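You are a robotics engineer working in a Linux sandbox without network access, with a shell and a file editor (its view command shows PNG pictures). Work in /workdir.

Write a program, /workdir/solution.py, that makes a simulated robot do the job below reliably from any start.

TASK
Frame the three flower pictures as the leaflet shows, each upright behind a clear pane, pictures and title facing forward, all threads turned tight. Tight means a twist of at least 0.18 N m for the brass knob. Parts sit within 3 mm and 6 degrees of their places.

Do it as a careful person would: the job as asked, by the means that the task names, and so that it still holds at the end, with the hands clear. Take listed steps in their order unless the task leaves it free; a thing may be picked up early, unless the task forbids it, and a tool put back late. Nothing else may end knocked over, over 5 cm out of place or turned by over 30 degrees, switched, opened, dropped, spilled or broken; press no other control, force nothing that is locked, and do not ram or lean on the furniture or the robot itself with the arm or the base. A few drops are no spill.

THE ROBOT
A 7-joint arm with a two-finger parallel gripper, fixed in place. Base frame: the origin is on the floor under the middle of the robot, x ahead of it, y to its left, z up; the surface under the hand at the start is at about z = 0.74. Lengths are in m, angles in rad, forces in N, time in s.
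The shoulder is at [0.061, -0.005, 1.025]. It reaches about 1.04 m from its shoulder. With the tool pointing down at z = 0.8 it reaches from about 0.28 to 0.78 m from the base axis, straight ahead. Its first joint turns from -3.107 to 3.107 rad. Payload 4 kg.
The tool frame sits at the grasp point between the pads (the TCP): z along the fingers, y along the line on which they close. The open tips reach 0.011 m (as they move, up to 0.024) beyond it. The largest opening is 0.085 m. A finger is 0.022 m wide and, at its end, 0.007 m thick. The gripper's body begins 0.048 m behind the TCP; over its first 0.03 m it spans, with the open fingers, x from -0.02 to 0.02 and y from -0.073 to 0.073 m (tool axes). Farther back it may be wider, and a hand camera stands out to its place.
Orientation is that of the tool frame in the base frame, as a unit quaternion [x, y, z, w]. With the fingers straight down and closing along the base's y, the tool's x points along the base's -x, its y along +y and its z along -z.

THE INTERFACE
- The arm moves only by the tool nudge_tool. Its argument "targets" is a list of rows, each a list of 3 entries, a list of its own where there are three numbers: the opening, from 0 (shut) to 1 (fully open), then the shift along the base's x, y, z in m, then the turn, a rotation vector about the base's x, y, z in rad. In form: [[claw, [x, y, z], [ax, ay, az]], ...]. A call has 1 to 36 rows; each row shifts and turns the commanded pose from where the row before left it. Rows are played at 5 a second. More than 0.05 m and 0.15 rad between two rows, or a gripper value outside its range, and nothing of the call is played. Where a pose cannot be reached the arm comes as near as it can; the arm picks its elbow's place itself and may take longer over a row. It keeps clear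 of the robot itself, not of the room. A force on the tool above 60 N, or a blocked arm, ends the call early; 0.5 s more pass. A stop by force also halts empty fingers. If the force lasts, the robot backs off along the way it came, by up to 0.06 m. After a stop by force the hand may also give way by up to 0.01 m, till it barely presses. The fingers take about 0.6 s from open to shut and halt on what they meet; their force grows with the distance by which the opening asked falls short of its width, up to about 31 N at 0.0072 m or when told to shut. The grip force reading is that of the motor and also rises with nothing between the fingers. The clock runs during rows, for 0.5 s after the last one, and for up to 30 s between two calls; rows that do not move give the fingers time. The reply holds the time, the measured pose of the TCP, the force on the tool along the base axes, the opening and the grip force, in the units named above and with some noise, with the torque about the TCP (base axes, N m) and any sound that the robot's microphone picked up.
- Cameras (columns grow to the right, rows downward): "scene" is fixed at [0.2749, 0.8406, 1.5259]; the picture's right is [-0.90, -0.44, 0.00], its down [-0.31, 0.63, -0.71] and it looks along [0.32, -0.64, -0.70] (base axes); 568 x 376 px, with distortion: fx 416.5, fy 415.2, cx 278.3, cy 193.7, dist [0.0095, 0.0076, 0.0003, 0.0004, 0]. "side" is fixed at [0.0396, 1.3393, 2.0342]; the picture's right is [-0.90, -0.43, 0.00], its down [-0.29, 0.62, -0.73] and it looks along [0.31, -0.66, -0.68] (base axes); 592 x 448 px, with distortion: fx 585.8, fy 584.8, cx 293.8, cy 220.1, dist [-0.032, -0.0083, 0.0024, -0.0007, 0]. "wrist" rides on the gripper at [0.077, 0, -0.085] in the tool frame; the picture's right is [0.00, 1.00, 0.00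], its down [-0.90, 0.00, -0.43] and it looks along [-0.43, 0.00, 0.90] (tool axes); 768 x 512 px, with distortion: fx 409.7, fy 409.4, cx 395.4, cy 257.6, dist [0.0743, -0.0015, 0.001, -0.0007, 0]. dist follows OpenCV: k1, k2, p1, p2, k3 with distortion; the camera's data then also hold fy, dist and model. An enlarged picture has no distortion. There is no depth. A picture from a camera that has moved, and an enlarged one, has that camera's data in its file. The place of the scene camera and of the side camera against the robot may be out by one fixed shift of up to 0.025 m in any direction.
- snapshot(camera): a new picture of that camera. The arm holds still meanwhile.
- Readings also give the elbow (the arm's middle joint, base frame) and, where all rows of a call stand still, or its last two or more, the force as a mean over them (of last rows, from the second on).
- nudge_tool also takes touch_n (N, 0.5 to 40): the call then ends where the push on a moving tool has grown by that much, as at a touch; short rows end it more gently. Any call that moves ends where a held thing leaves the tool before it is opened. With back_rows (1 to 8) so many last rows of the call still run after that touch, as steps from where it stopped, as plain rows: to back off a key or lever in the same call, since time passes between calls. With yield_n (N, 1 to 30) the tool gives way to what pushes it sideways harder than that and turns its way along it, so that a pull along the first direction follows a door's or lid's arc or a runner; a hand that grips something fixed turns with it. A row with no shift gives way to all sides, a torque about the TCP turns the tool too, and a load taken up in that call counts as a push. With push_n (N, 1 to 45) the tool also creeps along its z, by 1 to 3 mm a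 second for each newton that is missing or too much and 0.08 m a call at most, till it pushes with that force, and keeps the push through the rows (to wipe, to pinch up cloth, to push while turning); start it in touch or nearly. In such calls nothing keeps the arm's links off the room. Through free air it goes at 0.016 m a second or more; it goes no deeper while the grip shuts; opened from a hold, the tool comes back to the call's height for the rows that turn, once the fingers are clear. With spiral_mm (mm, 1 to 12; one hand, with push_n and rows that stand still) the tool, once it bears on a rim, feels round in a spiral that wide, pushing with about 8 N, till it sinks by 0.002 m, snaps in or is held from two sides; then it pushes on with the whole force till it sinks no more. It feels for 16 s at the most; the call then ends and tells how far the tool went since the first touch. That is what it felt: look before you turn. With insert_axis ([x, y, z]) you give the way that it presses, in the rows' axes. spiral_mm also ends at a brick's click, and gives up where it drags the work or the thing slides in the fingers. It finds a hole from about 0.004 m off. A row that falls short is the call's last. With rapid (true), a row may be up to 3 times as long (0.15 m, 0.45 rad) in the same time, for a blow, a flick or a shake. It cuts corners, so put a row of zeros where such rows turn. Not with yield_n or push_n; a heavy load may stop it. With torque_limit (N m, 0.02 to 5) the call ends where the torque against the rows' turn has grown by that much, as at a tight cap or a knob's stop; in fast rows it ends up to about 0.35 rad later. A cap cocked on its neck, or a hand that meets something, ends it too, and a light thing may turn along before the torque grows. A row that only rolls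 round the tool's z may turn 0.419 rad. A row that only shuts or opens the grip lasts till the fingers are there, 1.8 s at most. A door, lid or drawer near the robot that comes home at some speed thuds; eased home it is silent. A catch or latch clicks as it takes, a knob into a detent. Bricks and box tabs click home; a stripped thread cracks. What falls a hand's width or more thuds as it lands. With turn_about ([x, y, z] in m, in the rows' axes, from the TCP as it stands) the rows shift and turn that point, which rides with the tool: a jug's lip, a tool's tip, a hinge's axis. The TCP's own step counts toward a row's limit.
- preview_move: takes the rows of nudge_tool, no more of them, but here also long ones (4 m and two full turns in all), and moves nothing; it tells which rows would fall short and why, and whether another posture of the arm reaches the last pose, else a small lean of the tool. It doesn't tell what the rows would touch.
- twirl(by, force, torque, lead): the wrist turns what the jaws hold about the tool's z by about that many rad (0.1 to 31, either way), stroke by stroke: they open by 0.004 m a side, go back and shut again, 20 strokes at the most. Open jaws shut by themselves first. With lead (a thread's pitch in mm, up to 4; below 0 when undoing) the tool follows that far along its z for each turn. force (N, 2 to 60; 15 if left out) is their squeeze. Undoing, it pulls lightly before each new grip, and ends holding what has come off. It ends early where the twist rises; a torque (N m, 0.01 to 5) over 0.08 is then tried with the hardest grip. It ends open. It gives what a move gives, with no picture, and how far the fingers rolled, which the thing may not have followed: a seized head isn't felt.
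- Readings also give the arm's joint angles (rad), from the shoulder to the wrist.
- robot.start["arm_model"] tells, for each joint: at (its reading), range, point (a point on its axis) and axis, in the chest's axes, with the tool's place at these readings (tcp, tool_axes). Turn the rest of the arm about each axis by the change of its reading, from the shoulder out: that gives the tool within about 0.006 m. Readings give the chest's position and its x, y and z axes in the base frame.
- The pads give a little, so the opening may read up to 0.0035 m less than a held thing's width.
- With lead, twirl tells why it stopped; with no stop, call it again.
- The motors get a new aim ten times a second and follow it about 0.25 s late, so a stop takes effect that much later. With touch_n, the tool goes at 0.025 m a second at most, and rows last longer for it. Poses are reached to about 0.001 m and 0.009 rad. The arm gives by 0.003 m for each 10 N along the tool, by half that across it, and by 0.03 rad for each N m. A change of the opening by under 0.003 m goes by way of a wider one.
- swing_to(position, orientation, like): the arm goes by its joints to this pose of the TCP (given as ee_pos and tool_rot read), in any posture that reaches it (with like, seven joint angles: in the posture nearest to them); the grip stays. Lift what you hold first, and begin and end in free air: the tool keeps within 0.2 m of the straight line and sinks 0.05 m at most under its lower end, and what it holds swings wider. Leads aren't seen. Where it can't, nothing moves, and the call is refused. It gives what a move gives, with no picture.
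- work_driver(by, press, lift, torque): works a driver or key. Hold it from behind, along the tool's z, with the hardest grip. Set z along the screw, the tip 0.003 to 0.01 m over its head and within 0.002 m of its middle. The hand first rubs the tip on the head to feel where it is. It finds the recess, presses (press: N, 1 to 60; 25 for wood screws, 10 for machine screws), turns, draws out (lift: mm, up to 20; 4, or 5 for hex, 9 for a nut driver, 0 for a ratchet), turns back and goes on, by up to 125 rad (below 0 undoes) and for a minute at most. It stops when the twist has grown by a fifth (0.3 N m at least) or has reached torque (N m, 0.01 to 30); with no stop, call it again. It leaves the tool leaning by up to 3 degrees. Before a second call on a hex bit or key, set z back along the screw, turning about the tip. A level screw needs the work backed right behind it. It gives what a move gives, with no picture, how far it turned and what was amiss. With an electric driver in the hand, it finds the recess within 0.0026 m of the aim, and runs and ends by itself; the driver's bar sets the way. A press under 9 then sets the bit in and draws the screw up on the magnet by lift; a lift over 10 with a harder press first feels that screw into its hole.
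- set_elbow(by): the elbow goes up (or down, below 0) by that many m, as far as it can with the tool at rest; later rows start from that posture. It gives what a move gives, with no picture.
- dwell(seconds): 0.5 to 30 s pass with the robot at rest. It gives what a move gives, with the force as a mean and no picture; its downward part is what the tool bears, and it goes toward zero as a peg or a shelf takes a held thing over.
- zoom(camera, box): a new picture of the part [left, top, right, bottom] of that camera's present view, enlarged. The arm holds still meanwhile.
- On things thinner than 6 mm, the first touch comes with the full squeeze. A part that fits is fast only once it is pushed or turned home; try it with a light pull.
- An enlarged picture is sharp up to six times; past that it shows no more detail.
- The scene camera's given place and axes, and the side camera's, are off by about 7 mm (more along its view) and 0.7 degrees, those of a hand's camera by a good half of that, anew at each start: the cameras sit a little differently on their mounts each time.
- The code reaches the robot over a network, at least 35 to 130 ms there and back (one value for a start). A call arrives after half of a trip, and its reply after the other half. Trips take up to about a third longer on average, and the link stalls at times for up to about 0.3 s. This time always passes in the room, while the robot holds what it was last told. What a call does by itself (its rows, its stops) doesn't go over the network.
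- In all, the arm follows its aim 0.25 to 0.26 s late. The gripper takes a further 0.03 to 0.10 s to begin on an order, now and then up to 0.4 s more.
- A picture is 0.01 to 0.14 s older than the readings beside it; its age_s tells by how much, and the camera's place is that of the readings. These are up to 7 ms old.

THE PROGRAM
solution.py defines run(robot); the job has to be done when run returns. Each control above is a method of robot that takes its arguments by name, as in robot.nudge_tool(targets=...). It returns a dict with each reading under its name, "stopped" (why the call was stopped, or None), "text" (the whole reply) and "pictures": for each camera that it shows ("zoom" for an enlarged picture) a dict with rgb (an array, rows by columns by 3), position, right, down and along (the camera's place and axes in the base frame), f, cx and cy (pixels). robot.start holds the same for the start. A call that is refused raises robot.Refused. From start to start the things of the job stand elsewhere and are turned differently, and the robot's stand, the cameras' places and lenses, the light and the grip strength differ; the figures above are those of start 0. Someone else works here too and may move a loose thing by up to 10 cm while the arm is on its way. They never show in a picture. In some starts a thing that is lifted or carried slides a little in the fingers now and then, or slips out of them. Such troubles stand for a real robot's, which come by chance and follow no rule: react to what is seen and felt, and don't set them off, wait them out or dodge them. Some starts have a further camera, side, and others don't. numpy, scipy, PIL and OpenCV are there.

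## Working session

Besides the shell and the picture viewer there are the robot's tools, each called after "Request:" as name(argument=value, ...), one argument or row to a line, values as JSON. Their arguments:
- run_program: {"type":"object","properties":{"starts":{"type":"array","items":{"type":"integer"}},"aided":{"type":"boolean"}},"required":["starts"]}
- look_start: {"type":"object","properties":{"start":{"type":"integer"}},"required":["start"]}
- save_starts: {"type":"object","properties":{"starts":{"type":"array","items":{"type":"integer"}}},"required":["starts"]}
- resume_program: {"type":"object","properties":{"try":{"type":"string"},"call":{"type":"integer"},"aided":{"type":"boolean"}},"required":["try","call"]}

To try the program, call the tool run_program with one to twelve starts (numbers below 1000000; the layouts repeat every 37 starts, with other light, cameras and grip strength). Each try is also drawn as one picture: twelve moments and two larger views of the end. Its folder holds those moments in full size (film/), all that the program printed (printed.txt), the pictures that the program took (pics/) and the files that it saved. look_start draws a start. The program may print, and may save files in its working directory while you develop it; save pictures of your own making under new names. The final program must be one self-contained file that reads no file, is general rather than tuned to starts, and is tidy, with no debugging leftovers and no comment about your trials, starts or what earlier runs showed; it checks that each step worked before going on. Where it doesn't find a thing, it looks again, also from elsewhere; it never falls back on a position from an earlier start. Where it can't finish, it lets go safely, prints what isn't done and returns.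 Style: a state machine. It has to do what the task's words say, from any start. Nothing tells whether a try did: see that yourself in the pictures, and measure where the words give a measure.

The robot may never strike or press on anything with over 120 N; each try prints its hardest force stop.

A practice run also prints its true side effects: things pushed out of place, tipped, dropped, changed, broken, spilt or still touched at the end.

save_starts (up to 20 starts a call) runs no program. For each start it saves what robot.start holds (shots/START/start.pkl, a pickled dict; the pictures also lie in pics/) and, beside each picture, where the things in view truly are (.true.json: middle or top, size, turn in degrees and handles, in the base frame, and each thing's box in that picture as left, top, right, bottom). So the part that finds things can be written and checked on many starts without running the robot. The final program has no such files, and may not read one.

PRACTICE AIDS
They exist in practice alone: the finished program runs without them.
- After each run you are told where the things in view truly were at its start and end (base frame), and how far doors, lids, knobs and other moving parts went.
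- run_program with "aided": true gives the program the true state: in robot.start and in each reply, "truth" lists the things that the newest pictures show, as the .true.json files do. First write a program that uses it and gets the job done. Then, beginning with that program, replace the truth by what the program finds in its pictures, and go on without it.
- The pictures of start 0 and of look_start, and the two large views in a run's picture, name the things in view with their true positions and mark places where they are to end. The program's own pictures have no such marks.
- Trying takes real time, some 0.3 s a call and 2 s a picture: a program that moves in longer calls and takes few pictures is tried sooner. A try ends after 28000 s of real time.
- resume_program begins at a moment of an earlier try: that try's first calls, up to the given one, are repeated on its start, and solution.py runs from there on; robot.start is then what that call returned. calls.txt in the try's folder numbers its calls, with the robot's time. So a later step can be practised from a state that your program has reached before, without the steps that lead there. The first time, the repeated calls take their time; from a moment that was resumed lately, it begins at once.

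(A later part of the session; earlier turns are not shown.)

```bash
cd /workdir && sed -n 1,340p src/g_job.py
```

```text
# ---------------------------------------------------------------------------------- turning a knob

PITCH = 0.001
THREAD_START = 0.0063   # how far above its seat a knob is when the thread takes it
FIRM, TIGHT = 0.30, 0.21    # N m: the twist aimed at, and the least that will do where the pads slip before that


class Thread:
    """A knob on its rod, turned by rolling the tool, which may lean a little against the rod."""
    SWEEP = 2.4                             # rad to each side of the wrist's middle
    HEAD = (tip_reach(0.025) - 0.007) * Z   # where the knob's head belongs in the tool frame

    def __init__(self, arm, target, height):
        self.arm, self.target, self.height = arm, target, height
        self.width = arm.opening
        self.light_grip = self.width - 0.052 / max(arm.reply["grasp_force"], 20)
        self.level = arm.pose[:3, 1]        # the line on which the fingers close square to the rod
        self.twists = []                    # the highest of each stroke with the hardest grip

    def error(self):
        """From the point between the pads to the knob's head."""
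        return apply(self.target, (0.006 + max(self.height, 0.0)) * Z) - apply(self.arm.pose, self.HEAD)

    def wind_back(self, wrist_angle):
        """Lets go, rolls back till the wrist stands at this angle, and centres the fingers on the knob."""
        arm = self.arm
        arm.grip(self.width + 0.012)
        before = self.error()
        arm.roll(arm.wrist_angle - wrist_angle)
        arm.play([arm.row((before + self.error()) / 2)])
        note("   back", before * 1e3, self.error() * 1e3, arm.wrist_angle)

    def turn_down(self):
        """Turns the knob with a light grip, as far as the wrist goes; tells whether that ended early."""
        arm, before = self.arm, self.arm.pose
        arm.grip(self.light_grip)
        by = max(arm.wrist_angle + self.SWEEP, 0.4)
        stopped = arm.roll(by, shift=-PITCH * by / (2 * np.pi) * Z * (self.height > 0), torque_limit=0.12)
        turned = (turn_between(before, arm.pose) @ before[:3, 2] + 0.5) % (2 * np.pi) - 0.5
        self.height -= PITCH * turned / (2 * np.pi)
        note("   down", by, turned, self.height * 1e3, self.error() * 1e3, arm.reply["wrist_force"], arm.reply["torque"], arm.opening, arm.reply["grasp_force"], stopped)
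        return bool(stopped)

    def has_taken(self):
        """Tries with a light pull whether the thread holds the knob."""
        arm, before = self.arm, self.arm.pose
        taken = arm.feel(shifted(before, 0.008 * Z), 3, 0.0015) and distance(before, arm.pose) < 0.004
        note("pull", taken, off(before, arm.pose, pose(before[:3, 3])), arm.reply["wrist_force"])
        return taken

    def swivel(self, by):
        """Turns the tool about the rod, and gives the twist with which the knob holds against that."""
        arm, count = self.arm, int(abs(by) / 0.14) + 1
        lever = arm.pose[:3, :3] @ self.HEAD
        arm.play([arm.row(spin=by / count * Z)] * count, turn_about=lever.tolist())
        if np.linalg.norm(self.error()) > 0.005:
            raise Setback("the fingers have strayed from the knob")
        return arm.reply["torque"][2] - np.cross(lever, arm.reply["wrist_force"])[2]

    def tighten(self):
        """Turns the knob in small steps with the hardest grip and lets go; gives the highest twist."""
        arm = self.arm
        closing = arm.pose[:3, 1]
        past = np.arctan2(np.cross(self.level, closing) @ arm.pose[:3, 2], self.level @ closing)
        options = arm.wrist_angle + (past + np.pi / 2) % np.pi - np.pi / 2 + np.array([-np.pi, 0, np.pi])
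        self.wind_back(options[np.abs(options - 0.2).argmin()])
        square, twists, highest = arm.pose, [], 0.0
        self.swivel(0.32)
        arm.grip(0.0)
        while highest < FIRM and len(twists) < (16 if highest > 0.07 else 6):
            twists.append(self.swivel(-0.04))
            highest = max(highest, sum(twists[-3:]) / 3)
        note("   firm", np.array(twists), highest, self.error() * 1e3, arm.reply["wrist_force"], arm.reply["torque"], arm.opening)
        arm.grip(self.width + 0.012)
        self.swivel(turn_between(arm.pose, square)[2])
        return highest


# ---------------------------------------------------------------------------------- the job

LOOKING_CLAW = 0.022    # with the fingers so, they hide little and their edges show the camera's mounting
# Ways of looking: the point looked at, its distance, and the tool's bearing and tilt in degrees.
BOARD_LOOKS = (((-0.06, -0.25, 0), 0.40, 0, 25), ((-0.02, 0, 0.02), 0.32, 75, 50), ((-0.06, 0, 0), 0.40, 0, 25),
               ((-0.06, 0.24, 0), 0.40, 15, 30), ((-0.02, 0.02, 0.02), 0.30, -35, 10))
FOOT_LOOKS = (((-0.02, -0.06, 0.05), 0.34, 0, 45), ((-0.02, 0.06, 0.05), 0.34, 45, 45))
ROUND_LOOKS = (((-0.07, 0, 0), 0.36, 0, 25), ((-0.04, -0.08, 0), 0.36, 65, 55), ((-0.09, 0, 0), 0.36, 0, 60),
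               ((-0.04, 0.08, 0), 0.36, -65, 55), ((-0.07, 0, 0), 0.36, 0, -10))
FRAME_LOOKS = (((-0.02, 0.03, 0.09), 0.34, 0, 75), ((-0.02, -0.03, 0.09), 0.36, 0, 45))
LOOSE_THINGS = Boxes.spanning((-0.33, 0.2, -0.5, 0.5, 0, 0.12))     # room kept for parts whose place is not known
SAFE_GROUND = Boxes.spanning((-0.18, -0.08, -0.37, 0.37, 0, 1), (-0.18, 0.06, 0.22, 0.37, 0, 1), (-0.18, 0.06, -0.37, -0.22, 0, 1))
DITHER = ((0, 0), (-0.0015, 0), (0.0015, 0), (0, 0.0015), (0, -0.0015))    # along the pads and across them
MOST_EFFORTS = 30       # plans and setbacks on the way to one place
MOST_VIEWS = 24         # in one search
MOST_STROKES = 10       # with the hardest grip, on one knob


class Job:
    """A state machine: each state is a method that does one step, checks it and gives the next state."""

    def __init__(self, robot):
        self.robot = robot
        self.arm = Arm(robot)
        self.room = None
        self.views = []             # of the wrist camera, since things last changed
        self.focus = None           # where a part was lost
        self.transfer = None
        self.drag = None
        self.held = None            # the held part's pose in the tool frame
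        self.misses = 0             # of the opening, with the part that is held
        self.aside = np.zeros(3)    # by which the aim is moved after a miss
        self.foot_in_doubt = False
        self.thread = None          # the knob that is being turned
        self.tight = []             # the places of the knobs that are tight
        self.troubles = []          # poses of the tool at which a step has failed
        self.faults = []            # what is amiss with the finished frame
        self.efforts = 0
        self.fewest_open = len(PLACES)
        self.reason = None

    def run(self):
        state = self.locate
        while state:
            try:
                state = state()
            except (Setback, self.robot.Refused) as setback:
                state = self.after(setback)

    def after(self, setback):
        self.efforts, self.reason = self.efforts + 1, str(setback)
        return self.recover if self.efforts <= MOST_EFFORTS + 4 * (self.held is not None) else self.give_up

    # Finding things.

    def locate(self):
        """Finds the board and the leaflet roughly."""
        for views in self.overviews():
            match, board = find_board(views, self.arm.shoulder)
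            seen, share = fit_outline(PLAIN_FIXTURE, board, views, [0.02] * 3 + [0.01, 0.01, 0.03],
                                      [0.012, 0.008, 0.006, 0.004, 0.003])
            contrast, leaflet = find_leaflet(views, seen)
            note("locate", match, share, contrast, leaflet[:3, 3])
            if match > 0.3 and share > SEEN and contrast > 0.1:
                self.room = Room(board, leaflet)
                return self.survey
        raise Setback("the framing board and the leaflet were not found")

    def overviews(self):
        """Views of the whole table: from each fixed camera, then from the hand held high."""
        for camera in sorted(self.robot.start["pictures"].keys() - {"wrist"}):
            yield [View(self.robot.snapshot(camera=camera)["pictures"][camera], np.zeros(6))]
        arm, views = self.arm, []
        arm.rise()
        for bearing in (-1.0, -0.35, 0.35, 1.0):
            arm.swing(np.array([bearing, -0.2, 0, 1.3, 0, 1.3, 0]))
            views.append(arm.look())
        yield views

    def look_from(self, tool):
        self.arm.travel(tool, self.wide_berth())
        return self.arm.look()

    def wide_berth(self):
        """Readies the hand for looking, and gives what it has to keep clear of meanwhile."""
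        self.arm.claw = LOOKING_CLAW
        return self.room.obstacles() + LOOSE_THINGS.at(self.room.board)

    def looks_at(self, frame, looks):
        """Takes these looks one by one, but for those that the arm cannot get to."""
        for look in looks:
            with contextlib.suppress(NoWay):
                yield self.look_from(stance(self.arm, self.wide_berth(), frame, *look))

    def look_at(self, frame, looks):
        views = list(self.looks_at(frame, looks))
        if not views:
            raise NoWay("there is no place to look from")
        return views

    def scout(self, count):
        """Takes more views, of the places that those at hand show least."""
        for _ in range(count):
            self.views.append(self.look_from(vantage(self.arm, self.room, self.wide_berth(), self.views,
                                                     *self.room.hiding_places(self.focus))))

    def survey(self):
        """Measures the board, the foot and the mounting of the wrist camera."""
        room = self.room
        self.views = self.look_at(room.board, BOARD_LOOKS)
        room.board = find_board(self.views, self.arm.shoulder)[1]
        share = room.measure(self.views)
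        note("survey", share, self.arm.mount * 1e3, room.tint)
        if share < SEEN:
            self.room = None
            raise Setback("the framing board could not be measured")
        self.arm.safe_ground = SAFE_GROUND.at(room.board)
        self.scout(3)
        return self.search

    def search(self):
        """Finds the missing parts in the views at hand, or looks for them from more places."""
        room = self.room
        if self.views:
            room.take_stock(self.views, len(self.views) >= MOST_VIEWS / 2, self.focus)
        missing = room.missing()
        if not missing:
            self.focus = None
            return self.choose
        self.reason = "not found: " + ", ".join(kind.name for kind in missing)
        note(self.reason)
        if len(self.views) >= MOST_VIEWS:
            return self.give_up
        if self.focus is not None and len(self.views) < 2 and any(kind.stands for kind in missing):
            self.views += self.looks_at(room.level(pose(self.focus)), ROUND_LOOKS)
            self.scout(max(0, 4 - len(self.views)))
        else:
            self.scout(2)
        return self.search

    def lose(self, *parts):
        """Forgets where these parts are, so that they are looked for."""
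        self.room.parts = [part for part in self.room.parts if part not in parts]
        self.views, self.focus = [], np.r_[parts[0].pose[:2, 3], self.room.board[2, 3] + 0.02] if parts else None

    def check_foot(self):
        """Measures the foot anew from two sides; it lies loose and may have slid."""
        room = self.room
        where, share = room.fit_foot(self.look_at(room.foot, FOOT_LOOKS), 40)
        note("check foot", share, off(room.foot, where))
        if share < SEEN:
            raise Setback("the foot is not where it was")
        if room.slide_to(where) > 0.0008:
            room.move_foot(where)
        self.foot_in_doubt = False
        return self.choose

    # Taking a part.

    def open_places(self):
        return [place for place in PLACES if place in self.room.unfilled() or place.kind is KNOB and place not in self.tight]

    def choose(self):
        """Plans the next pick and put, in the leaflet's order."""
        arm, room, places = self.arm, self.room, self.open_places()
        if len(places) < self.fewest_open:
            self.fewest_open, self.efforts, self.troubles, arm.wary = len(places), 0, [], False
        if self.efforts > MOST_EFFORTS:
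            return self.give_up
        if self.foot_in_doubt:
            return self.check_foot
        if room.missing():
            return self.search
        if not places:
            return self.inspect
        place, self.efforts = places[0], self.efforts + 1
        if place not in room.unfilled():
            return self.reach_for_knob
        early = early_transfer(arm, room, self.troubles) if place is PLACES[0] else None
        step = [other for other in places if other.kind in FRONTS] if place.kind in FRONTS else [place]
        self.transfer = t = early or next(filter(None, (next_transfer(arm, room, other, self.troubles) for other in step)), None)
        if t is None:
            return self.choose_drag
        note("plan", "EARLY" if early else "", t.part.kind.name, apply(inverse(room.board), t.part.pose[:3, 3]), "to", apply(inverse(room.board), t.target[:3, 3]), "tilt", t.grasp.tilt, "cost", float(t.cost), "fall", float(t.fall), t.grasp.play)
        return self.approach

    def choose_drag(self):
        """Plans to slide a part that cannot be gripped where it lies."""
        kind = self.open_places()[0].kind
        drags = (next_drag(self.arm, self.room, part) for part in self.room.loose(kind) if kind is not KNOB)
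        self.drag = next(filter(None, drags), None)
        if self.drag is None:
            self.lose(*self.room.loose(kind))
            raise Setback(f"there is no way to take the {kind.name}")
        note("plan DRAG", kind.name, apply(inverse(self.room.board), self.drag.part.pose[:3, 3]), self.drag.shift @ self.room.board[:3, :3], self.drag.tool[:3, 2])
        return self.slide

    def slide(self):
        """Bears on the part with the finger tips and slides it; where it has got to is then seen anew."""
        arm, room, drag = self.arm, self.room, self.drag
        arm.claw = 0.0
        arm.travel(shifted(drag.tool, 0.05 * Z), room.obstacles(), then=[drag.tool, shifted(drag.tool, drag.shift)])
        self.lose(drag.part)
        if arm.feel(shifted(drag.tool, 0.008 * Z), 4) or arm.feel(shifted(drag.tool, -0.02 * Z), 2, 0.002):
            note("touch", off(drag.tool, arm.pose, room.level(drag.tool)))
            arm.play([arm.row()] * 2 + arm.rows([shifted(arm.pose, drag.shift)], 0.005), push_n=5, insert_axis=[0, 0, -1])
            note("dragged", off(drag.tool, arm.pose, room.level(drag.tool)), arm.reply["wrist_force"], arm.reply["stopped"])
            self.focus = self.focus + drag.shift / 2
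        arm.move(shifted(arm.pose, 0.05 * Z), step=0.025)
        return self.choose

    def approach(self):
        """Goes near the part and sees whether it is still there."""
        arm, room, t = self.arm, self.room, self.transfer
        part, arm.claw = t.part, t.grasp.opening
        self.troubles.append(t.pick)
        arm.travel(backed(t.pick, STANDOFF), room.obstacles(), then=[t.pick, shifted(t.pick, LIFT * Z)])
        view = arm.look()
        seen, share = room.refit(part, view)
        note("seen", share, off(part.pose, seen, room.level(part.pose)))
        if share > (0.35 if part.kind in room.tumbled and part.kind.stands else SEEN):
            part.pose, planned = seen, part.pose
            if angle(planned, seen) > 0.2:
                self.troubles.pop()
                return self.choose
        elif len(self.troubles) < 3 or share < 0.3:
            self.lose(part)
            self.views = [view]
            raise Setback(f"the {part.kind.name} is not where it was")
        return self.grasp

    def take(self, tool):
        """Goes in by feel and grips the part; backs out again where that fails."""
        arm, t = self.arm, self.transfer
        met = arm.close_in(tool, -tool[:3, 2], (0.045, 0.028, 0.012, 0))
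        note("at grasp", met, off(tool, arm.pose), arm.reply["wrist_force"])
        if not met and t.grasp.press:
            arm.feel(backed(tool, -t.grasp.press), 3, 0.0015)
            note("pressed", off(tool, arm.pose), arm.reply["wrist_force"])
        if not met:
            arm.grip(t.grasp.width - 0.008)
            arm.grip(0.0 if arm.opening > t.grasp.width - 0.004 else arm.claw)
        note("gripped", arm.opening, arm.reply["grasp_force"], off(tool, arm.pose), arm.reply["wrist_force"])
        if not self.holding():
            arm.grip(t.grasp.opening)
            self.lose(*self.room.loose_near(t.part))
            arm.move(backed(tool, STANDOFF), step=0.025)
            raise Setback(f"the fingers missed the {t.part.kind.name}")

    def grasp(self):
        """Grips the part and lifts it."""
        arm, t = self.arm, self.transfer
        self.take(t.pick)
        slip = inverse(arm.pose) @ t.pick
        self.held = twist(np.r_[slip[:3, 3] * (1, 0, 1), turn_between(pose(), slip) * Y]) @ inverse(t.grasp.tool)
        if t.grasp.press:
            arm.play([arm.row(0.004 * Z)])
        self.lift(self.hanging_free(arm.pose, LIFT))
        self.troubles.pop()
        return self.carry

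    def holding(self):
```

```bash
cd /workdir && sed -n 340,670p src/g_job.py
```

```text
    def holding(self):
        width = self.transfer.grasp.width
        return self.arm.claw == 0 and abs(self.arm.opening - width) < min(0.004, 0.6 * width)

    def check_hold(self):
        if not self.holding():
            raise Setback(f"the {self.transfer.part.kind.name} slipped out of the fingers")

    @property
    def load(self):
        return self.transfer.part.kind.solid.at(self.held)

    def hanging_free(self, tool, least):
        """The pose, at least so far above this one, at which the held part hangs free."""
        obstacles = self.room.obstacles(self.transfer.part)
        poses = [shifted(tool, rise * Z) for rise in np.arange(least, 0.2, 0.004)]
        return next((above for above in poses if self.load.at(above).clear_of(obstacles, 0.008)), poses[0])

    def lift(self, tool):
        """Raises the held part by feel. One that does not come is let go."""
        arm, t = self.arm, self.transfer
        if arm.feel(tool, 8) and self.holding():
            arm.grip(t.grasp.opening)
            self.foot_in_doubt = True
            raise Setback(f"the {t.part.kind.name} is stuck")
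        self.check_hold()

    # Setting it in.

    def carry(self):
        t, room = self.transfer, self.room
        tool, self.misses, self.aside = t.target @ inverse(self.held), 0, np.zeros(3)
        self.troubles.append(tool)
        if t.place and t.place not in room.tried:
            room.tried.append(t.place)
        self.arm.travel(self.hanging_free(tool, t.entry + 0.02), room.obstacles(t.part), self.load, then=[shifted(tool, t.fall * Z)])
        return self.align

    def align(self):
        """Sees how the part sits in the fingers now, and brings it right over its opening."""
        arm, t = self.arm, self.transfer
        self.check_hold()
        held = self.seen_in_hand()
        if held is not self.held:
            self.held, t.grasp = held, replace(t.grasp, tool=inverse(held))
            planner = Planner(arm, self.room, t.part, grasps=[t.grasp])
            falls = planner.endings(t.place)[2] if t.place else [t.fall] * planner.has_room(shifted(t.target, t.fall * Z), 0)
            if len(falls) == 0:
                raise Setback(f"the {t.part.kind.name} has slid too far in the fingers")
            t.fall = falls[0]
            arm.move(self.above(t.entry + 0.022), step=0.02)
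        for stops in ((0.011, 0.005), (0.0035,), (0.0025,)):
            if arm.close_in(self.above(t.entry), Z, stops, self.end):
                return self.try_again
            note("over", *self.miss())
            if np.linalg.norm(self.offset()[:2]) < 0.0008 or not t.entry:
                break
        return self.insert

    def seen_in_hand(self):
        """The held part's pose in the tool frame: the one known, unless the wrist camera clearly shows another."""
        arm, view = self.arm, self.arm.look()
        held, share = self.fit_held(view)
        if share > CLEARLY_SEEN and not self.misses and not self.differs(held):
            return self.held
        arm.move(shifted(arm.pose, self.room.foot[:3, :3] @ (-0.008, 0.008, 0.008)))
        view = arm.look().joined(view)
        held, share = self.fit_held(view)
        if share < CLEARLY_SEEN or self.misses:
            other, better = max(self.slides(view), key=lambda fit: fit[1])
            note("held?", better, off(self.held, other, self.held @ pose(self.transfer.part.kind.lower_end)))
            if better > share + (0.1 if self.misses else 0.2):
                held, share = other, better
        return held if share > (SEEN if self.misses else 0.7) and self.differs(held) else self.held

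    def slides(self, view):
        """Fits of the held part that begin far from its known pose. A light sheet seldom pivots much."""
        kind = self.transfer.part.kind
        aside = 0.006 if kind is POST else 0.003 if kind.stands else 0
        for slide in itertools.product(np.unique((-aside, 0, aside)), [0], (0.006, 0, -0.006, -0.012), [0],
                                       np.linspace(-0.24, 0.24, 7), [0]):
            held, share = self.fit_held(view, slide)
            yield held, share - bool(kind.stands) * 2 * max(angle(held, self.held) - 0.06, 0)

    def fit_held(self, view, slide=None):
        """Fits the held part, which may have given way to its weight: it sinks between the pads or pivots on them."""
        kind, up = self.transfer.part.kind, unit(self.held[:3, 2] * (1, 0, 1))
        pads = pose(0.015 * Z, np.column_stack([np.cross(Y, up), Y, up]))
        start = pads @ twist(np.zeros(6) if slide is None else slide) @ inverse(pads) @ self.held
        spread = [0.003 if kind is POST else 0.0006, 0.0004, 0.003, 0.004, 0.02 if kind.stands else 0.04, 0.005]
        seen, share = fit_outline(kind, view.tool @ start, [view], spread, [0.004, 0.003, 0.002, 0.001, 0.001],
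                                  self.room.blockers(self.transfer.part), view.tool @ pads)
        note("held", len(view.layers), share, "end", off(view.tool @ self.held, seen, view.tool @ self.held @ pose(kind.lower_end)), self.arm.opening) if slide is None else 0
        return inverse(view.tool) @ seen, share

    def differs(self, held):
        """Whether the held part's pose in the tool frame differs enough from the known one to matter."""
        change = inverse(self.held) @ held
        shift = apply(change, self.transfer.part.kind.lower_end) - self.transfer.part.kind.lower_end
        return np.linalg.norm(shift * (1, 1, 0.5)) > (0.001 if self.misses else 0.002) or np.hypot(*change[:2, 2]) > 0.035

    @property
    def end(self):
        """The held part's lower end in the tool frame."""
        return apply(self.held, self.transfer.part.kind.lower_end)

    def above(self, height):
        """The tool's pose with the held part so far above its target."""
        return shifted(self.transfer.target, self.aside + height * Z) @ inverse(self.held)

    def offset(self):
        return apply(self.arm.pose, self.end) - apply(self.above(0), self.end)

    def lower(self, height, force, step):
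        """Lowers the held part by feel to this height above its target; tells whether it met something."""
        met = self.arm.feel(self.above(height), force, step, self.end)
        note("lower", height, met, *self.miss())
        self.check_hold()
        return met

    def miss(self):
        return (self.offset() @ self.room.foot[:3, :3] * 1e3).round(1), (turn_between(self.above(0), self.arm.pose) * 1e3).round(), self.arm.reply["wrist_force"], self.arm.reply["torque"]

    def insert(self):
        """Lowers the part; the height at which it meets something tells whether it went in."""
        t = self.transfer
        if t.part.kind is KNOB and t.place:
            met = self.lower(0.0, 3, 0.0015)
            return self.start_thread if met and (self.misses or self.offset()[2] < t.entry - 0.0017) else self.try_again
        if t.part.kind is RAIL and t.place:
            return self.work_in
        if t.entry < 0.02:
            self.lower(t.fall - 0.003, 4, 0.0015)
            return self.release if self.offset()[2] < (t.entry / 2 or 0.009) + t.fall else self.try_again
        if self.lower(t.entry - 0.008, 5, 0.002):
            return self.try_again
        if self.lower(t.fall or 0.007, 10, 0.005):
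            return self.release if self.offset()[2] < max(t.entry / 2, 0.016) else self.try_again
        if not t.fall:
            self.lower(-0.003, 5, 0.0015)
        return self.release

    def work_in(self):
        """Lowers the rail. Where it bears on the tips or the shoulders of the rods, the hand feels round till it sinks."""
        arm, height = self.arm, np.inf
        self.lower(-0.003, 5, 0.002)
        while 0.005 < self.offset()[2] < height - 0.002:
            height = self.offset()[2]
            arm.play([arm.row()] * 2, push_n=6, spiral_mm=3.5 if height > 0.019 else 2, insert_axis=[0, 0, -1])
            note("spiral", *self.miss(), arm.reply["stopped"])
            if self.offset()[2] < height - 0.002:
                self.aside = self.aside + self.offset() * (1, 1, 0)
            self.lower(-0.003, 5, 0.002)
        return self.release if self.offset()[2] < 0.019 else self.try_again

    def try_again(self):
        """Lifts the part off the rim that it met, and aims a little to the side."""
        t = self.transfer
        self.foot_in_doubt |= t.place is not None
        self.lift(self.above(max(t.entry + 0.02, self.offset()[2] + 0.01)))
        if self.misses + 1 == len(DITHER):
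            raise Setback(f"the {t.part.kind.name} does not go in")
        self.misses += 1
        along, across = np.array(DITHER[self.misses]) * (3 if t.part.kind is RAIL else 1)
        closing = self.arm.pose[:3, 1]
        self.aside = along * np.cross(Z, closing) + across * closing
        return self.align

    def release(self):
        arm, t = self.arm, self.transfer
        arm.grip(t.grasp.opening)
        t.part.pose, t.part.place, self.held = t.target, t.place, None
        arm.move(backed(arm.pose, STANDOFF), step=0.025)
        if not topples(t.target):
            return self.verify
        self.room.tumbled.add(t.part.kind)
        self.lose(t.part)
        return self.choose

    def verify(self):
        """Sees whether the part sits where it was put, and whether the foot has stayed."""
        room, t, view = self.room, self.transfer, self.arm.look()
        seen, share = room.fit_upright(t.part.kind, t.target, [view], t.part)
        foot, foot_share = room.fit_foot([view])
        note("put", share, off(t.target, seen), "foot", foot_share, off(room.foot, foot), room.slide_to(foot))
        self.foot_in_doubt |= t.place is not None and (room.slide_to(foot) > 0.0015 or foot_share < 0.4)
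        if share < (0.65 if t.place and t.part.kind.fall else 0.5) or distance(seen, t.target) > 0.003:
            self.lose(t.part)
            raise Setback(f"the {t.part.kind.name} is not where it was put")
        self.troubles.pop()
        return self.read_front if t.part.unread else self.choose

    def read_front(self):
        """Looks at the front of a sheet that has been turned over, to tell which way up it is."""
        room, part, views = self.room, self.transfer.part, []
        part.pose = max(part.pose, part.pose @ turn(X, 180), key=lambda where: where[2, 2])
        if room.faces_away(part.pose):
            return self.choose
        for view in self.looks_at(room.level(part.pose), ROUND_LOOKS):
            views.append(view)
            match, turned = room.front(part.kind, part.pose, [view])
            note("read", match, turned[2, :3])
            if match > READ:
                part.pose, part.unread = turned, False
                return self.choose
        self.lose(part)
        self.views = views
        return self.choose

    # Turning a knob.

    def start_thread(self):
        """Gives the knob its first turn and tries whether the thread has taken it."""
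        arm, t = self.arm, self.transfer
        self.thread, before = Thread(arm, t.target, THREAD_START), arm.wrist_angle
        self.thread.turn_down()
        if self.thread.has_taken():
            t.part.pose, t.part.place, self.held = t.target, t.place, None
            return self.screw
        arm.roll(arm.wrist_angle - before)
        arm.grip(0.0)
        return self.try_again

    def screw(self):
        """One long stroke with a light grip, which cannot harm the thread."""
        self.thread.wind_back(Thread.SWEEP)
        stopped = self.thread.turn_down()
        return self.tighten if stopped or self.thread.height < -0.0004 else self.screw

    def tighten(self):
        """One short stroke with the hardest grip. Where the pads slip early, each further stroke gains a little."""
        twists = self.thread.twists
        twists.append(self.thread.tighten())
        if twists[-1] < 0.08 and len(twists) < MOST_STROKES:
            return self.screw
        if max(twists) < FIRM and sum(twist > TIGHT for twist in twists) < 3 and len(twists) < MOST_STROKES:
            return self.tighten
        if max(twists) < TIGHT:
            self.faults.append(f"a knob took a twist of {max(twists):.2f} N m only")
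        self.tight.append(self.transfer.place)
        return self.release

    def reach_for_knob(self):
        """Comes back to a knob that sits on its rod and is not tight yet."""
        arm, room, place = self.arm, self.room, self.open_places()[0]
        part, target = next(part for part in room.parts if part.place is place), room.target(place)
        indices = Planner(arm, room, part, self.troubles).endings(place)[0]
        if len(indices) == 0:
            raise Setback("there is no way to reach the knob")
        grasp = KNOB.grasps[indices[0]]
        self.transfer, arm.claw = Transfer(part, pose(), grasp, target, place, 0.0, 0.0), grasp.opening
        tool = shifted(target, 0.003 * Z) @ grasp.tool
        self.troubles.append(tool)
        arm.travel(backed(tool, STANDOFF), room.obstacles(), then=[tool])
        seen, share = room.fit_upright(KNOB, shifted(target, 0.003 * Z), [arm.look()], part)
        height = np.clip(seen[2, 3] - target[2, 3], 0, 0.006) if share > SEEN else 0.003
        self.take(shifted(target, height * Z) @ grasp.tool)
        self.thread = Thread(arm, target, height)
        return self.screw

    # When a step has failed.

    def recover(self):
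        """Puts down what is held, or gets the hand clear and looks again."""
        arm, t = self.arm, self.transfer
        if self.room is None or self.room.tint is None:
            return self.locate
        if self.held is not None and self.holding():
            return self.park
        if self.held is not None:
            t.part.pose, self.held = arm.pose @ self.held, None
            self.room.tumbled.add(t.part.kind)
            self.lose(*self.room.loose_near(t.part))
        self.foot_in_doubt |= arm.wary
        self.clear_hand()
        return self.choose

    def park(self):
        """Makes a free spot the held part's target."""
        t = self.transfer
        self.lift(self.hanging_free(self.arm.pose, 0.01))
        planner = Planner(self.arm, self.room, t.part, self.troubles, [replace(t.grasp, tool=inverse(self.held))])
        (t.target, t.fall), t.place = planner.parking(), None
        return self.carry

    def clear_hand(self):
        """Opens the fingers if they are shut and takes the hand up out of the things."""
        arm = self.arm
        if arm.claw < arm.opening - 0.0005:
            arm.grip(min(FULL_OPENING, arm.opening + 0.016))
        if not hand(arm.opening).at(arm.pose).clear_of(self.room.obstacles(), 0.02):
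            arm.play(arm.rows([backed(arm.pose, 0.05)]), touch_n=15)
        lowest = hand(arm.opening).at(arm.pose).corners()[..., 2].min() - self.room.board[2, 3]
        if lowest < 0.14:
            arm.play(arm.rows([shifted(arm.pose, (0.14 - lowest) * Z)]), touch_n=15)

    # The end.

    def inspect(self):
        """Looks at the finished frame from the front, with the hand well clear of it."""
        room = self.room
        views = self.look_at(room.foot, FRAME_LOOKS)
        for part in room.parts:
            if part.kind in FRONTS:
                match, turned = room.front(part.kind, part.pose, views)
                note("inspect", part.kind.name, match)
                good = match > 0.5 and angle(turned, part.pose) < 1
            else:
                seen, share = room.fit_upright(part.kind, part.pose, views, part)
                note("inspect", part.kind.name, share, off(part.pose, seen))
                good = part.kind is PANE or share > 0.4 and distance(seen, part.pose) < 0.003
            if not good:
                self.faults.append(f"the {part.kind.name} is not seen in its place")
        print("The frame is built" + (f", but {' and '.join(self.faults)}." if self.faults else "."))
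        return None

    def give_up(self):
        """Sets down what is still held, lets go and tells what is left."""
        arm, room = self.arm, self.room
        if self.held is not None and self.holding():
            arm.play(arm.rows([shifted(arm.pose, (room.board[2, 3] - arm.pose[2, 3]) * Z)]), touch_n=4)
        if room:
            self.clear_hand()
        print(f"Stopped: {self.reason}. Not done:", ", ".join(place.kind.name for place in (self.open_places() if room else PLACES)))
        return None


def run(robot):
    Job(robot).run()
```

```bash
cd /workdir && cat build.py && cat dev/harness.py dev/run2.py dev/drops.py && cat ev.sh show.sh && ls && sed -n 1,200p t43.py
```

```text
import glob,sys
s=''.join(open(f).read() for f in sorted(glob.glob('/workdir/src/*.py')))
for a in sys.argv[1:]:
    s+='\n'+(open(a).read() if a.endswith('.py') else a)+'\n'
open('/workdir/solution.py','w').write(s.rstrip()+'\n')
# ---- dev harness (not part of the final program)
import pickle, io, time, traceback
np.set_printoptions(precision=3, suppress=True, linewidth=220)
def off(a, b, frame=None):
    f = a if frame is None else frame
    c = inverse(f) @ b @ inverse(a) @ f
    if frame is not None and distance(frame, a) > 0.13: c[:3, 3] = (b[:3, 3] - a[:3, 3]) @ f[:3, :3]
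    return "[" + " ".join(f"{v:.1f}" for v in c[:3, 3] * 1e3) + " | " + " ".join(f"{v:.0f}" for v in turn_between(pose(), c) * 1e3) + "]"
SPY = None; QUIET = 0
def note(*a):
    print(f"#{SPY.n} t{SPY.t:.0f}" if SPY else "", *[f"{v:.3f}" if isinstance(v, float) else str(v).replace("\n", " | ") for v in a], file=SPY.file if SPY else None, flush=True) if not QUIET else 0
class Spy:
    def __init__(s, robot, n=0):
        s.r, s.n, s.t, s.log, s.Refused, s.start, s.truth = robot, n, 0, [], robot.Refused, robot.start, robot.start.get('truth')
        s.file = open('notes.txt', 'w')
    def __getattr__(s, name):
        def call(**kw):
            s.n += 1
            try: r = getattr(s.r, name)(**kw)
            except s.Refused as e:
                note('REFUSED', name, str(e)[:150]); s.n -= 1; raise
            s.t = r.get('time', s.t)
            if r.get('pictures') and r.get('truth'): s.truth = r['truth']
            s.log.append((s.n, name, kw, {k: v for k, v in r.items() if k != 'pictures'}))
            if name == 'preview_move' and 'fall short' in r['text']: note('PREVIEW', r['text'][:200])
            for l in r['text'].split('\n'):
                if any(w in l for w in ('sound', 'heard', 'crack', 'click', 'thud', 'microphone')): note('SOUND', l)
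            if name == 'set_elbow': note('ELBOW', r['elbow'], r['joint angles'], r['ee_pos'], r['text'][:100])
            return r
        return call
NAMED = {'POST': POST, 'PANE': PANE, 'PLATE': PLATE, 'RAIL': RAIL, 'KNOB': KNOB, **{f'PIC{i}': p for i, p in enumerate((FERN, ROSE, POPPY))}, **{f'PL{i}': p for i, p in enumerate(PLACES)}}
def dumps(x):
    f = io.BytesIO(); p = pickle.Pickler(f)
    def pid(o):
        if isinstance(o, Spy): return 'robot'
        if isinstance(o, type) and o.__name__ in globals() and globals()[o.__name__] is o and o.__module__ == Job.__module__: return 'class ' + o.__name__
        return next((k for k, v in NAMED.items() if v is o), None)
    p.persistent_id = pid; p.dump(x); return f.getvalue()
def loads(b, robot=None):
    u = pickle.Unpickler(io.BytesIO(b))
    u.persistent_load = lambda k: robot if k == 'robot' else globals()[k[6:]] if k.startswith('class ') else NAMED[k]
    return u.load()
LOUD=0
def true_report(job):
    T=SPY.start.get('truth')
    if not T: return
    F=true_fixture(T); r=job.room; note('board err',off(F,r.board)); tp=true_parts(T,F)
    for p in r.parts:
        q=min((q for q in tp if q.kind is p.kind),key=lambda q:distance(q.pose,p.pose),default=None)
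        if q is None or distance(q.pose,p.pose)>.002: note('   ERR',p.kind.name,q and ((p.pose[:3,3]-q.pose[:3,3])@F[:3,:3]*1e3).round(1))
def run(robot):
    global SPY
    SPY = Spy(robot); job = Job(SPY); saved = {}; state = job.locate; first = True; t0=time.time()
    if globals().get('ONLY'): keep=[PLACES[i] for i in ONLY]
    try:
        while state:
            name = state.__name__
            if SPY.t > globals().get('LIMIT', 1700): note('TIME LIMIT'); break
            if name == 'choose' and first:
                first = False; true_report(job)
                if globals().get('SURVEY_ONLY'): break
                if globals().get('ONLY'):
                    Room.missing=(lambda all_: lambda s: Counter(p.kind for p in all_) - globals().get('SKIPPED', Counter()) - Counter(p.kind for p in s.parts))(list(PLACES)); PLACES[:] = keep
                    if 10 not in ONLY or 11 not in ONLY: globals()['early_transfer']=lambda *a: None
            views, job.views, lv, job.arm.last_view = job.views, [], job.arm.last_view, None
            saved[SPY.n] = (name, dumps(job.__dict__)); job.views, job.arm.last_view = views, lv
            if name not in ('screw','grasp','insert','align','release','verify','approach'): note('==', name, f'real {time.time()-t0:.0f} cpu {time.process_time():.0f} mem {__import__("resource").getrusage(0).ru_maxrss>>10}')
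            try: state = state()
            except (Setback, robot.Refused) as e:
                note('SETBACK in', name, e)
                if job.held is not None or name in ('grasp',): SPY.snapshot(camera='scene')
                state = job.after(e)
    except Exception:
        print(traceback.format_exc())
    job.views = []; job.arm.last_view = None
    saved[SPY.n] = ('end', dumps(job.__dict__))
    pickle.dump(dict(saved=saved, log=SPY.log), open('dev.pkl', 'wb'))
# dev only: lets each sheet go once on its way, to practise the recovery
MOST_VIEWS, MOST_EFFORTS = 17, 14
DROPPED, SKIPPED, ALL_PLACES = [], Counter(), list(PLACES)
Room.missing = lambda s: Counter(p.kind for p in ALL_PLACES) - SKIPPED - Counter(p.kind for p in s.parts)
_carry, _give_up, _go = Job.carry, Job.give_up, Arm.go
INJECT = [None]
def carry(self):
    t = self.transfer; first = self.open_places()[0]
    if t.part.kind.stands and first not in DROPPED and ALL_PLACES.index(first) in globals().get('DROPS', range(14)):
        DROPPED.append(first); INJECT[0] = np.random.default_rng(int(abs(self.arm.pose[0, 3]) * 1e7)).uniform()
    try: return _carry(self)
    finally: INJECT[0] = None
def go(self, poses, step=0.045):
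    if INJECT[0] is None: return _go(self, poses, step)
    rows = self.rows(poses, step); k = int(INJECT[0] * len(rows)); INJECT[0] = None
    wide = min(1.0, (self.opening + 0.007) / FULL_OPENING)
    rows = rows[:k] + [[wide, *r[1:]] for r in (rows[k:] + [self.row()] * 3)[:3]]
    self.play(rows); self.grip(0.0); note('INJECTED DROP', k, self.pose[:3, 3], self.opening)
    raise Setback('the held thing left the tool')
def give_up(self):
    if self.room is None or self.held is not None: return _give_up(self)
    kind = next(iter(self.room.missing()), self.open_places()[0].kind if self.open_places() else None)
    place = next((p for p in self.open_places() if p.kind is kind), None)
    note('SKIP', kind and kind.name, self.reason)
    if place is None: return _give_up(self)
    PLACES.remove(place); SKIPPED[kind] += 1; self.efforts = 0; self.focus = None; self.room.doubtful = []
    odd = [p for p in self.room.loose(kind) if not p.in_stand]
    self.room.parts = [p for p in self.room.parts if p not in odd]
    self.clear_hand()
    return self.choose
Job.carry, Job.give_up, Arm.go = carry, give_up, go
#!/bin/bash
# events of a run, compact
grep -E "INJECTED|SETBACK|SKIP| plan |fallen |TIME|low swing|aloft|dragged|touch|REFUSED" runs/$1/notes.txt | sed -E 's/np\.(float64|True_|False_)//g; s/array//g; s/; the commanded pose.*//; s/ picture//; s/ +/ /g' | awk -v a=${2:-0} -v b=${3:-99999} '{n=substr($1,2)+0; if(n>=a&&n<=b) print}' | grep -v "plan post" | cut -c1-${4:-150}
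#!/bin/bash
awk -v a=${2:-0} -v b=${3:-99999} '{n=substr($1,2)+0} n>=a && n<=b' runs/$1/notes.txt | grep -E "SETBACK|INJECTED|SKIP|plan |fallen|front |put |LIMIT|placed|seen " | sed -E 's/array//g; s/  +/ /g; s/\[ /[/g; s/ \]/]/g; s/ foot .*//; s/ fall .*//; s/ picture//g; s/(fallen [a-z ]+\[\([^)]*\)[^)]*\)).*/\1/; s/ t[0-9]+ / /' | awk '{k=$0; sub(/^#[0-9]+ /,"",k); s=substr(k,1,28); c[s]++; if (c[s]<=3 || s ~ /INJ|SKIP|plan/) print}' | cut -c1-${4:-150}
build.py
dev
ev.sh
old
pics
runs
shots
show.sh
solution.py
src
start0
t1.py
t10.py
t11.py
t12.py
t13.py
t14.py
t15.py
t16.py
t17.py
t18.py
t19.py
t2.py
t20.py
t21.py
t22.py
t23.py
t24.py
t25.py
t26.py
t27.py
t28.py
t29.py
t3.py
t30.py
t31.py
t32.py
t33.py
t34.py
t35.py
t36.py
t37.py
t38.py
t39.py
t4.py
t40.py
t41.py
t42.py
t43.py
t44.py
t45.py
t46.py
t47.py
t48.py
t49.py
t5.py
t50.py
t51.py
t52.py
t53.py
t54.py
t55.py
t56.py
t57.py
t58.py
t6.py
t7.py
t8.py
t9.py
exec(open('dev/lib.py').read())
QUIET=1
class R:
    def __init__(s,st): s.start=st
rng=np.random.default_rng(int(os.environ.get('SEED',0)))
for s in map(int,sys.argv[1:]):
    st,T=shot(s); F=true_fixture(T); arm=Arm(R(st))
    for idx in (4,4,5,5,6,6,7,13):
        room=Room(F,pose((.22,0,0))@LEAFLET_LEAN); room.parts=true_parts(T,F); place=PLACES[idx]; kind=place.kind
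        for pl in PLACES[:idx]:
            p=room.loose(pl.kind)[0]; p.pose=room.target(pl); p.place=pl
        part=room.loose(kind)[0]
        if kind is PANE: room.parts=[p for p in room.parts if p is part or p.kind is not PANE or p.place]; 
        for _ in range(999):
            y=rng.uniform(-.1,.42) if idx<7 else rng.uniform(-.4,.1) if idx<10 else rng.uniform(-.1,.2)
            x=rng.uniform(-.3,.1); lie=kind.lies[rng.integers(2)]
            w=F@shifted(turn(Z,rng.uniform(0,360))@lie,(x,y,.0015 if x>-.23 else -.0105))
            if kind.solid.at(w).gap(room.obstacles(part)[2:])>0 and kind.solid.at(w).gap(GROUND.at(F))>-.0005: break
        part.pose=true=w; down=lie[2,0]>0; out=[]; t0=time.time()
        if down and kind is not PANE: part.unread=True; part.pose=w@(pose(),turn(X,180))[rng.integers(2)]
        for step in range(7):
            t=next_transfer(arm,room,place,[])
            if t is None:
                d=next_drag(arm,room,part)
                if d is None: out.append('NONE'); break
                out.append(f'drag({(d.shift@F[:3,:3])[:2].round(2)})'); part.pose=shifted(part.pose,d.shift); true=shifted(true,d.shift); continue
            what='PLACE' if t.place else 'TOPPLE' if topples(t.target) else 'stand' if abs(t.target[2,2])>.5 else 'flat'
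            zg=(t.grasp.tool@np.r_[0,0,tip_reach(t.grasp.width),1])[2]*1e3
            out.append(f"{what}(t{t.grasp.tilt} z{zg:.0f} {'s' if t.grasp.press else ''} c{t.cost:.1f})")
            if t.place: break
            true=t.target@inverse(part.pose@t.alike)@true; part.pose=t.target
            if topples(t.target):
                e=-np.sign(t.target[2,2]); H=pose(kind.size/2*(1,0,e)); m=t.target@H@turn(Y,-65*e)@inverse(H)@inverse(t.target); part.pose=m@part.pose; true=m@true
            if part.unread:
                fr=-true[:3,0]
                if fr[2]>.5 or fr@F[:3,0]<-.5: part.unread=False; part.pose=true; out.append('read'+('^' if true[2,2]>-.5 else 'v'))
                elif abs(true[2,2])>.5: part.pose=true if true[2,2]>0 else true@turn(X,180)
        print(s,kind.name[:5],'down' if down else 'up  ',f'({x:.2f},{y:.2f}) {time.time()-t0:.0f}s',' '.join(out),flush=True)
```

```bash
cd /workdir && cat dev/lib.py && cat t16.py t54.py t39.py
```

```text
import glob,sys,json,os,pickle,time
for f in sorted(glob.glob('/workdir/src/*.py')): exec(compile(open(f).read(),f,'exec'))
np.set_printoptions(precision=3,suppress=True,linewidth=200)
def shot(s):
    st=pickle.load(open(f'/workdir/shots/{s}/start.pkl','rb'))
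    T={}
    for c in ('scene','side','wrist'):
        p=f'/workdir/shots/{s}/pics/000_{c}.true.json'
        if os.path.exists(p):
            for x in json.load(open(p))['things']: T[(x['name'],tuple(x['centre']))]=x
    return st,list(T.values())
exec(open('/workdir/dev/truth.py').read())
exec(open('/workdir/dev/harness.py').read())
def runlog(run):
    d=pickle.load(open(f'/workdir/runs/{run}/dev.pkl','rb')); return d
def tool_of(r): return pose(r['ee_pos'],Rotation.from_quat(r['tool_rot']).as_matrix())
def runviews(run,mount,cam='wrist'):
    """call number -> View"""
    d=runlog(run); fs=sorted((f for f in glob.glob(f'/workdir/runs/{run}/pics/*_{cam}.json') if not os.path.basename(f).startswith('000')),key=lambda f:int(os.path.basename(f).split('_')[0]))
    calls=[c for c in d['log'] if (c[1]=='snapshot' and c[2]['camera']==cam) or (cam=='zoom' and c[1]=='zoom')]; out={}
    for f,c in zip(fs[len(fs)-len(calls):],calls):
        j=json.load(open(f)); j['rgb']=cv2.imread(f[:-4]+'png')[...,::-1].copy(); r=[x[3] for x in d['log'] if x[0]<c[0] and 'ee_pos' in x[3]][-1]; t=tool_of(r)
        out[c[0]]=View(j,mount,float(np.clip(r['opening'],0,.085))); out[c[0]].ee=t; out[c[0]].reply=r; out[c[0]].truth=c[3].get('truth')
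    if cam=='wrist':
        b=np.median([v.ee[:3,3]-(v.given@inverse(CAMERA))[:3,3] for v in out.values()],axis=0)
        for v in out.values(): v.given=shifted(v.given,b)
    return out
def state(run,n):
    s=runlog(run)['saved']; k=max(k for k in s if k<=n); return loads(s[k][1])
def draw(v,sh,F,sc=1,others=NO_BOXES,im=None,col=(0,255,0)):
    if im is None: im=cv2.resize(v.rgb,None,fx=sc,fy=sc,interpolation=cv2.INTER_CUBIC)
    for u in visible_outline(v,sh.outline,F,others+v.hand+sh.solid.grown(-.0004).at(F))[1]: cv2.circle(im,tuple(np.round(((u+.5)*sc-.5)*16).astype(int)),14,col,-1,cv2.LINE_AA,4)
    return im
def save(im,f='/workdir/pics/m.png'): cv2.imwrite(f,np.ascontiguousarray(im[...,::-1]))
def grid(ims,cols):
    ims=list(ims)+[np.zeros_like(ims[0])]*(-len(ims)%cols); return np.vstack([np.hstack(ims[i:i+cols]) for i in range(0,len(ims),cols)])

def cviews(s,mount):
    S=pickle.load(open(f'/workdir/dev/C{s}.pkl','rb')); vs=[View(S[k],mount,0.0) for k in 'abcdef']
    o=np.median([S[k]['p']-v.tool[:3,3] for k,v in zip('abcdef',vs)],axis=0)
    vs.append(View(S['start']['wrist'],mount,.085))
    for v in vs: v.given=shifted(v.given,o)
    return pose(S['O'],S['Y']),S['truth'],vs

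def endstate(run):
    s=runlog(run)['saved']; return loads(s[max(s)][1])
def survey_set(run):
    S=endstate(run); V=runviews(run,S['arm'].mount); T=shot(int(run.split('start')[1]))[1]; r=S['room']
    return S,r,list(V.values()),true_parts(T,r.board)
LOUD=0
exec(open('/workdir/dev/lib.py').read())
class R: pass
for s in map(int,sys.argv[1:]):
    st,T=shot(s); r=R(); r.start=st; arm=Arm(r); F=true_fixture(T)
    vs=[View(st['pictures']['scene'],np.zeros(6))]
    room=Room(F,find_leaflet(vs,F)[1]); room.parts=true_parts(T,F); t0=time.time(); out=[]
    if room.missing(): print(s,'missing',[k.name for k in room.missing()])
    for place in PLACES:
        if not room.loose(place.kind): continue
        for it in range(5):
            e=early_transfer(arm,room,[]) if place is PLACES[0] else None
            t=e or next_transfer(arm,room,place,[])
            if t is None: out.append('NONE '+place.kind.name+str([apply(inverse(F),p.pose[:3,3]) for p in room.loose(place.kind)])); p=room.loose(place.kind)[0]; p.pose,p.place=room.target(place),place; break
            out.append(('E:' if e else '' if t.place else 'r:')+t.part.kind.name.split()[-1][:4]+f'{t.grasp.tilt}/{t.cost:.1f}'+(str((inverse(F)@t.pick)[:3,1:].T.round(3)).replace('\n','') if e else '')+('N' if t.grasp.play<.01 else '')+(str(apply(inverse(F),t.target[:3,3])[:2]) if e else ''))
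            t.part.pose,t.part.place=t.target,t.place
            if t.place: break
    print(s,f'{time.time()-t0:.0f}s',' '.join(out),flush=True)
exec(open('dev/lib.py').read())
QUIET=1
cases=pickle.load(open('dev/fallen_cases.pkl','rb'))
for run,k,i in cases[int(sys.argv[1])::2]:
    S=state(run,k); r=S['room']; p=r.parts[i]; b=inverse(r.board)@p.pose
    r.parts=[q for q in r.parts if q is p or q.kind is not p.kind or q.place]
    place=next(q for q in r.unfilled() if q.kind is p.kind); t0=time.time()
    t=next_transfer(S['arm'],r,place,[])
    what='NONE' if t is None else ('PLACE' if t.place else 'stand' if abs(t.target[2,2])>.5 else 'flat')+f" t{t.grasp.tilt} w{t.grasp.width*1e3:.0f} {'s' if t.grasp.press else ''} c{t.cost:.1f}"
    print(run,k,p.kind.name[:5],b[:3,3].round(3),'slope',round(np.degrees(np.arccos(min(1,abs(b[2,0]))))),'up',b[2,2].round(1),'unread' if p.unread else '',what,f'{time.time()-t0:.0f}s',flush=True)
exec(open('dev/lib.py').read())
ims=[]
for run,n,nm,kind in (('019_start6',220,'fern',FERN),('019_start7',257,'poppy',POPPY)):
    S=endstate(run); V=runviews(run,S['arm'].mount); r=S['room']; vs=[]
    r.tumbled=set()
    for p in r.parts: p.unread=False
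    for k,v in V.items():
        t=[x for x in v.truth if nm in x['name']]
        if k>n and t:
            c=np.array(t[0]['centre']); u=v.project(c[None])[0]
            if v.inside(u[None],40)[0] and v.sees(c[None],v.hand)[0] and len(vs)<5: vs.append(v)
    t0=time.time(); r.find_fallen(kind,vs,False,c+(.05,.05,0)); p=r.parts[-1]; print(run,'true',apply(inverse(r.board),c),time.time()-t0,p.kind.name,p.unread)
    class R: start=shot(int(run.split('start')[1]))[0]
    t0=time.time(); t=next_transfer(Arm(R()),r,next(q for q in PLACES if q.kind is kind),[]); print(time.time()-t0,t and (t.grasp.tilt,t.grasp.press,t.cost,t.place is not None,t.target[2,:3]))
    for v in vs[:4]:
        im=draw(v,kind,p.pose,1,r.blockers(p)); u=v.project(c[None])[0]
        x0,y0=np.clip(u[0]-190,0,768-380).astype(int),np.clip(u[1]-150,0,512-300).astype(int); ims.append(im[y0:y0+300,x0:x0+380])
save(grid(ims,4))
```

```bash
cd /workdir && ls shots | tr '\n' ' '; echo; (time python t43.py 5) 2>&1 | tail -14 & (time python t54.py 0) 2>&1 | tail -20; wait
```

```text
0 1 10 11 12 13 14 15 16 17 18 19 2 3 4 5 6 7 8 9 
021_start0 211 fern  [-0.123  0.322  0.016] slope 0 up 0.0 unread flat t-120 w81 s c14.5 3s
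021_start0 661 title [-0.181  0.098  0.015] slope 85 up 1.0  PLACE t60 w70  c0.9 0s
021_start1 297 fern  [-0.171 -0.039  0.002] slope 0 up 0.0  PLACE t60 w81 s c2.2 6s
021_start1 979 pane [ 0.024 -0.221  0.02 ] slope 14 up 0.1  stand t-120 w81 s c3.2 8s
021_start13 351 poppy [0.04  0.26  0.056] slope 90 up 1.0  NONE 4s
021_start14 220 fern  [-0.147  0.362  0.01 ] slope 8 up 0.1 unread flat t-70 w81 s c13.6 2s
021_start2 334 poppy [-0.019  0.249  0.009] slope 7 up 0.1 unread flat t90 w81 s c13.1 2s
022_start18 264 rose  [-0.113  0.282  0.016] slope 0 up 0.0  flat t90 w81 s c6.7 7s

real	0m34.644s
user	0m33.640s
sys	0m0.220s
5 fern  down (0.10,0.10) 10s flat(t-60 z-38 s c14.7) TOPPLE(t-110 z-44 s c7.5) read^ flat(t90 z0 s c6.4) PLACE(t60 z44 s c2.3)
5 fern  down (-0.15,0.39) 10s flat(t120 z44 s c13.8) TOPPLE(t-110 z-44 s c7.5) read^ flat(t90 z0 s c6.4) PLACE(t60 z44 s c2.3)
5 rose  up   (-0.19,0.38) 3s PLACE(t60 z44 s c2.8)
5 rose  up   (-0.29,0.22) 3s PLACE(t60 z44 s c2.9)
5 poppy down (-0.15,0.40) 10s TOPPLE(t-110 z-44 s c8.0) read^ flat(t100 z-38 s c6.6) PLACE(t60 z44 s c2.3)
5 poppy up   (0.01,0.41) 23s drag([-0.03  0.  ]) drag([ 0.01 -0.03]) drag([ 0.02 -0.03]) drag([0.02 0.02]) drag([-0.08 -0.13]) drag([0.03 0.01]) drag([-0.03 -0.01])
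5 pane down (-0.17,-0.21) 6s PLACE(t60 z44 s c2.1)
5 title down (-0.13,0.05) 3s stand(t-130 z-1 s c11.0) stand(t0 z-1  c2.1) read^ PLACE(t60 z10  c0.9)

real	1m9.977s
user	1m9.301s
sys	0m0.212s
```

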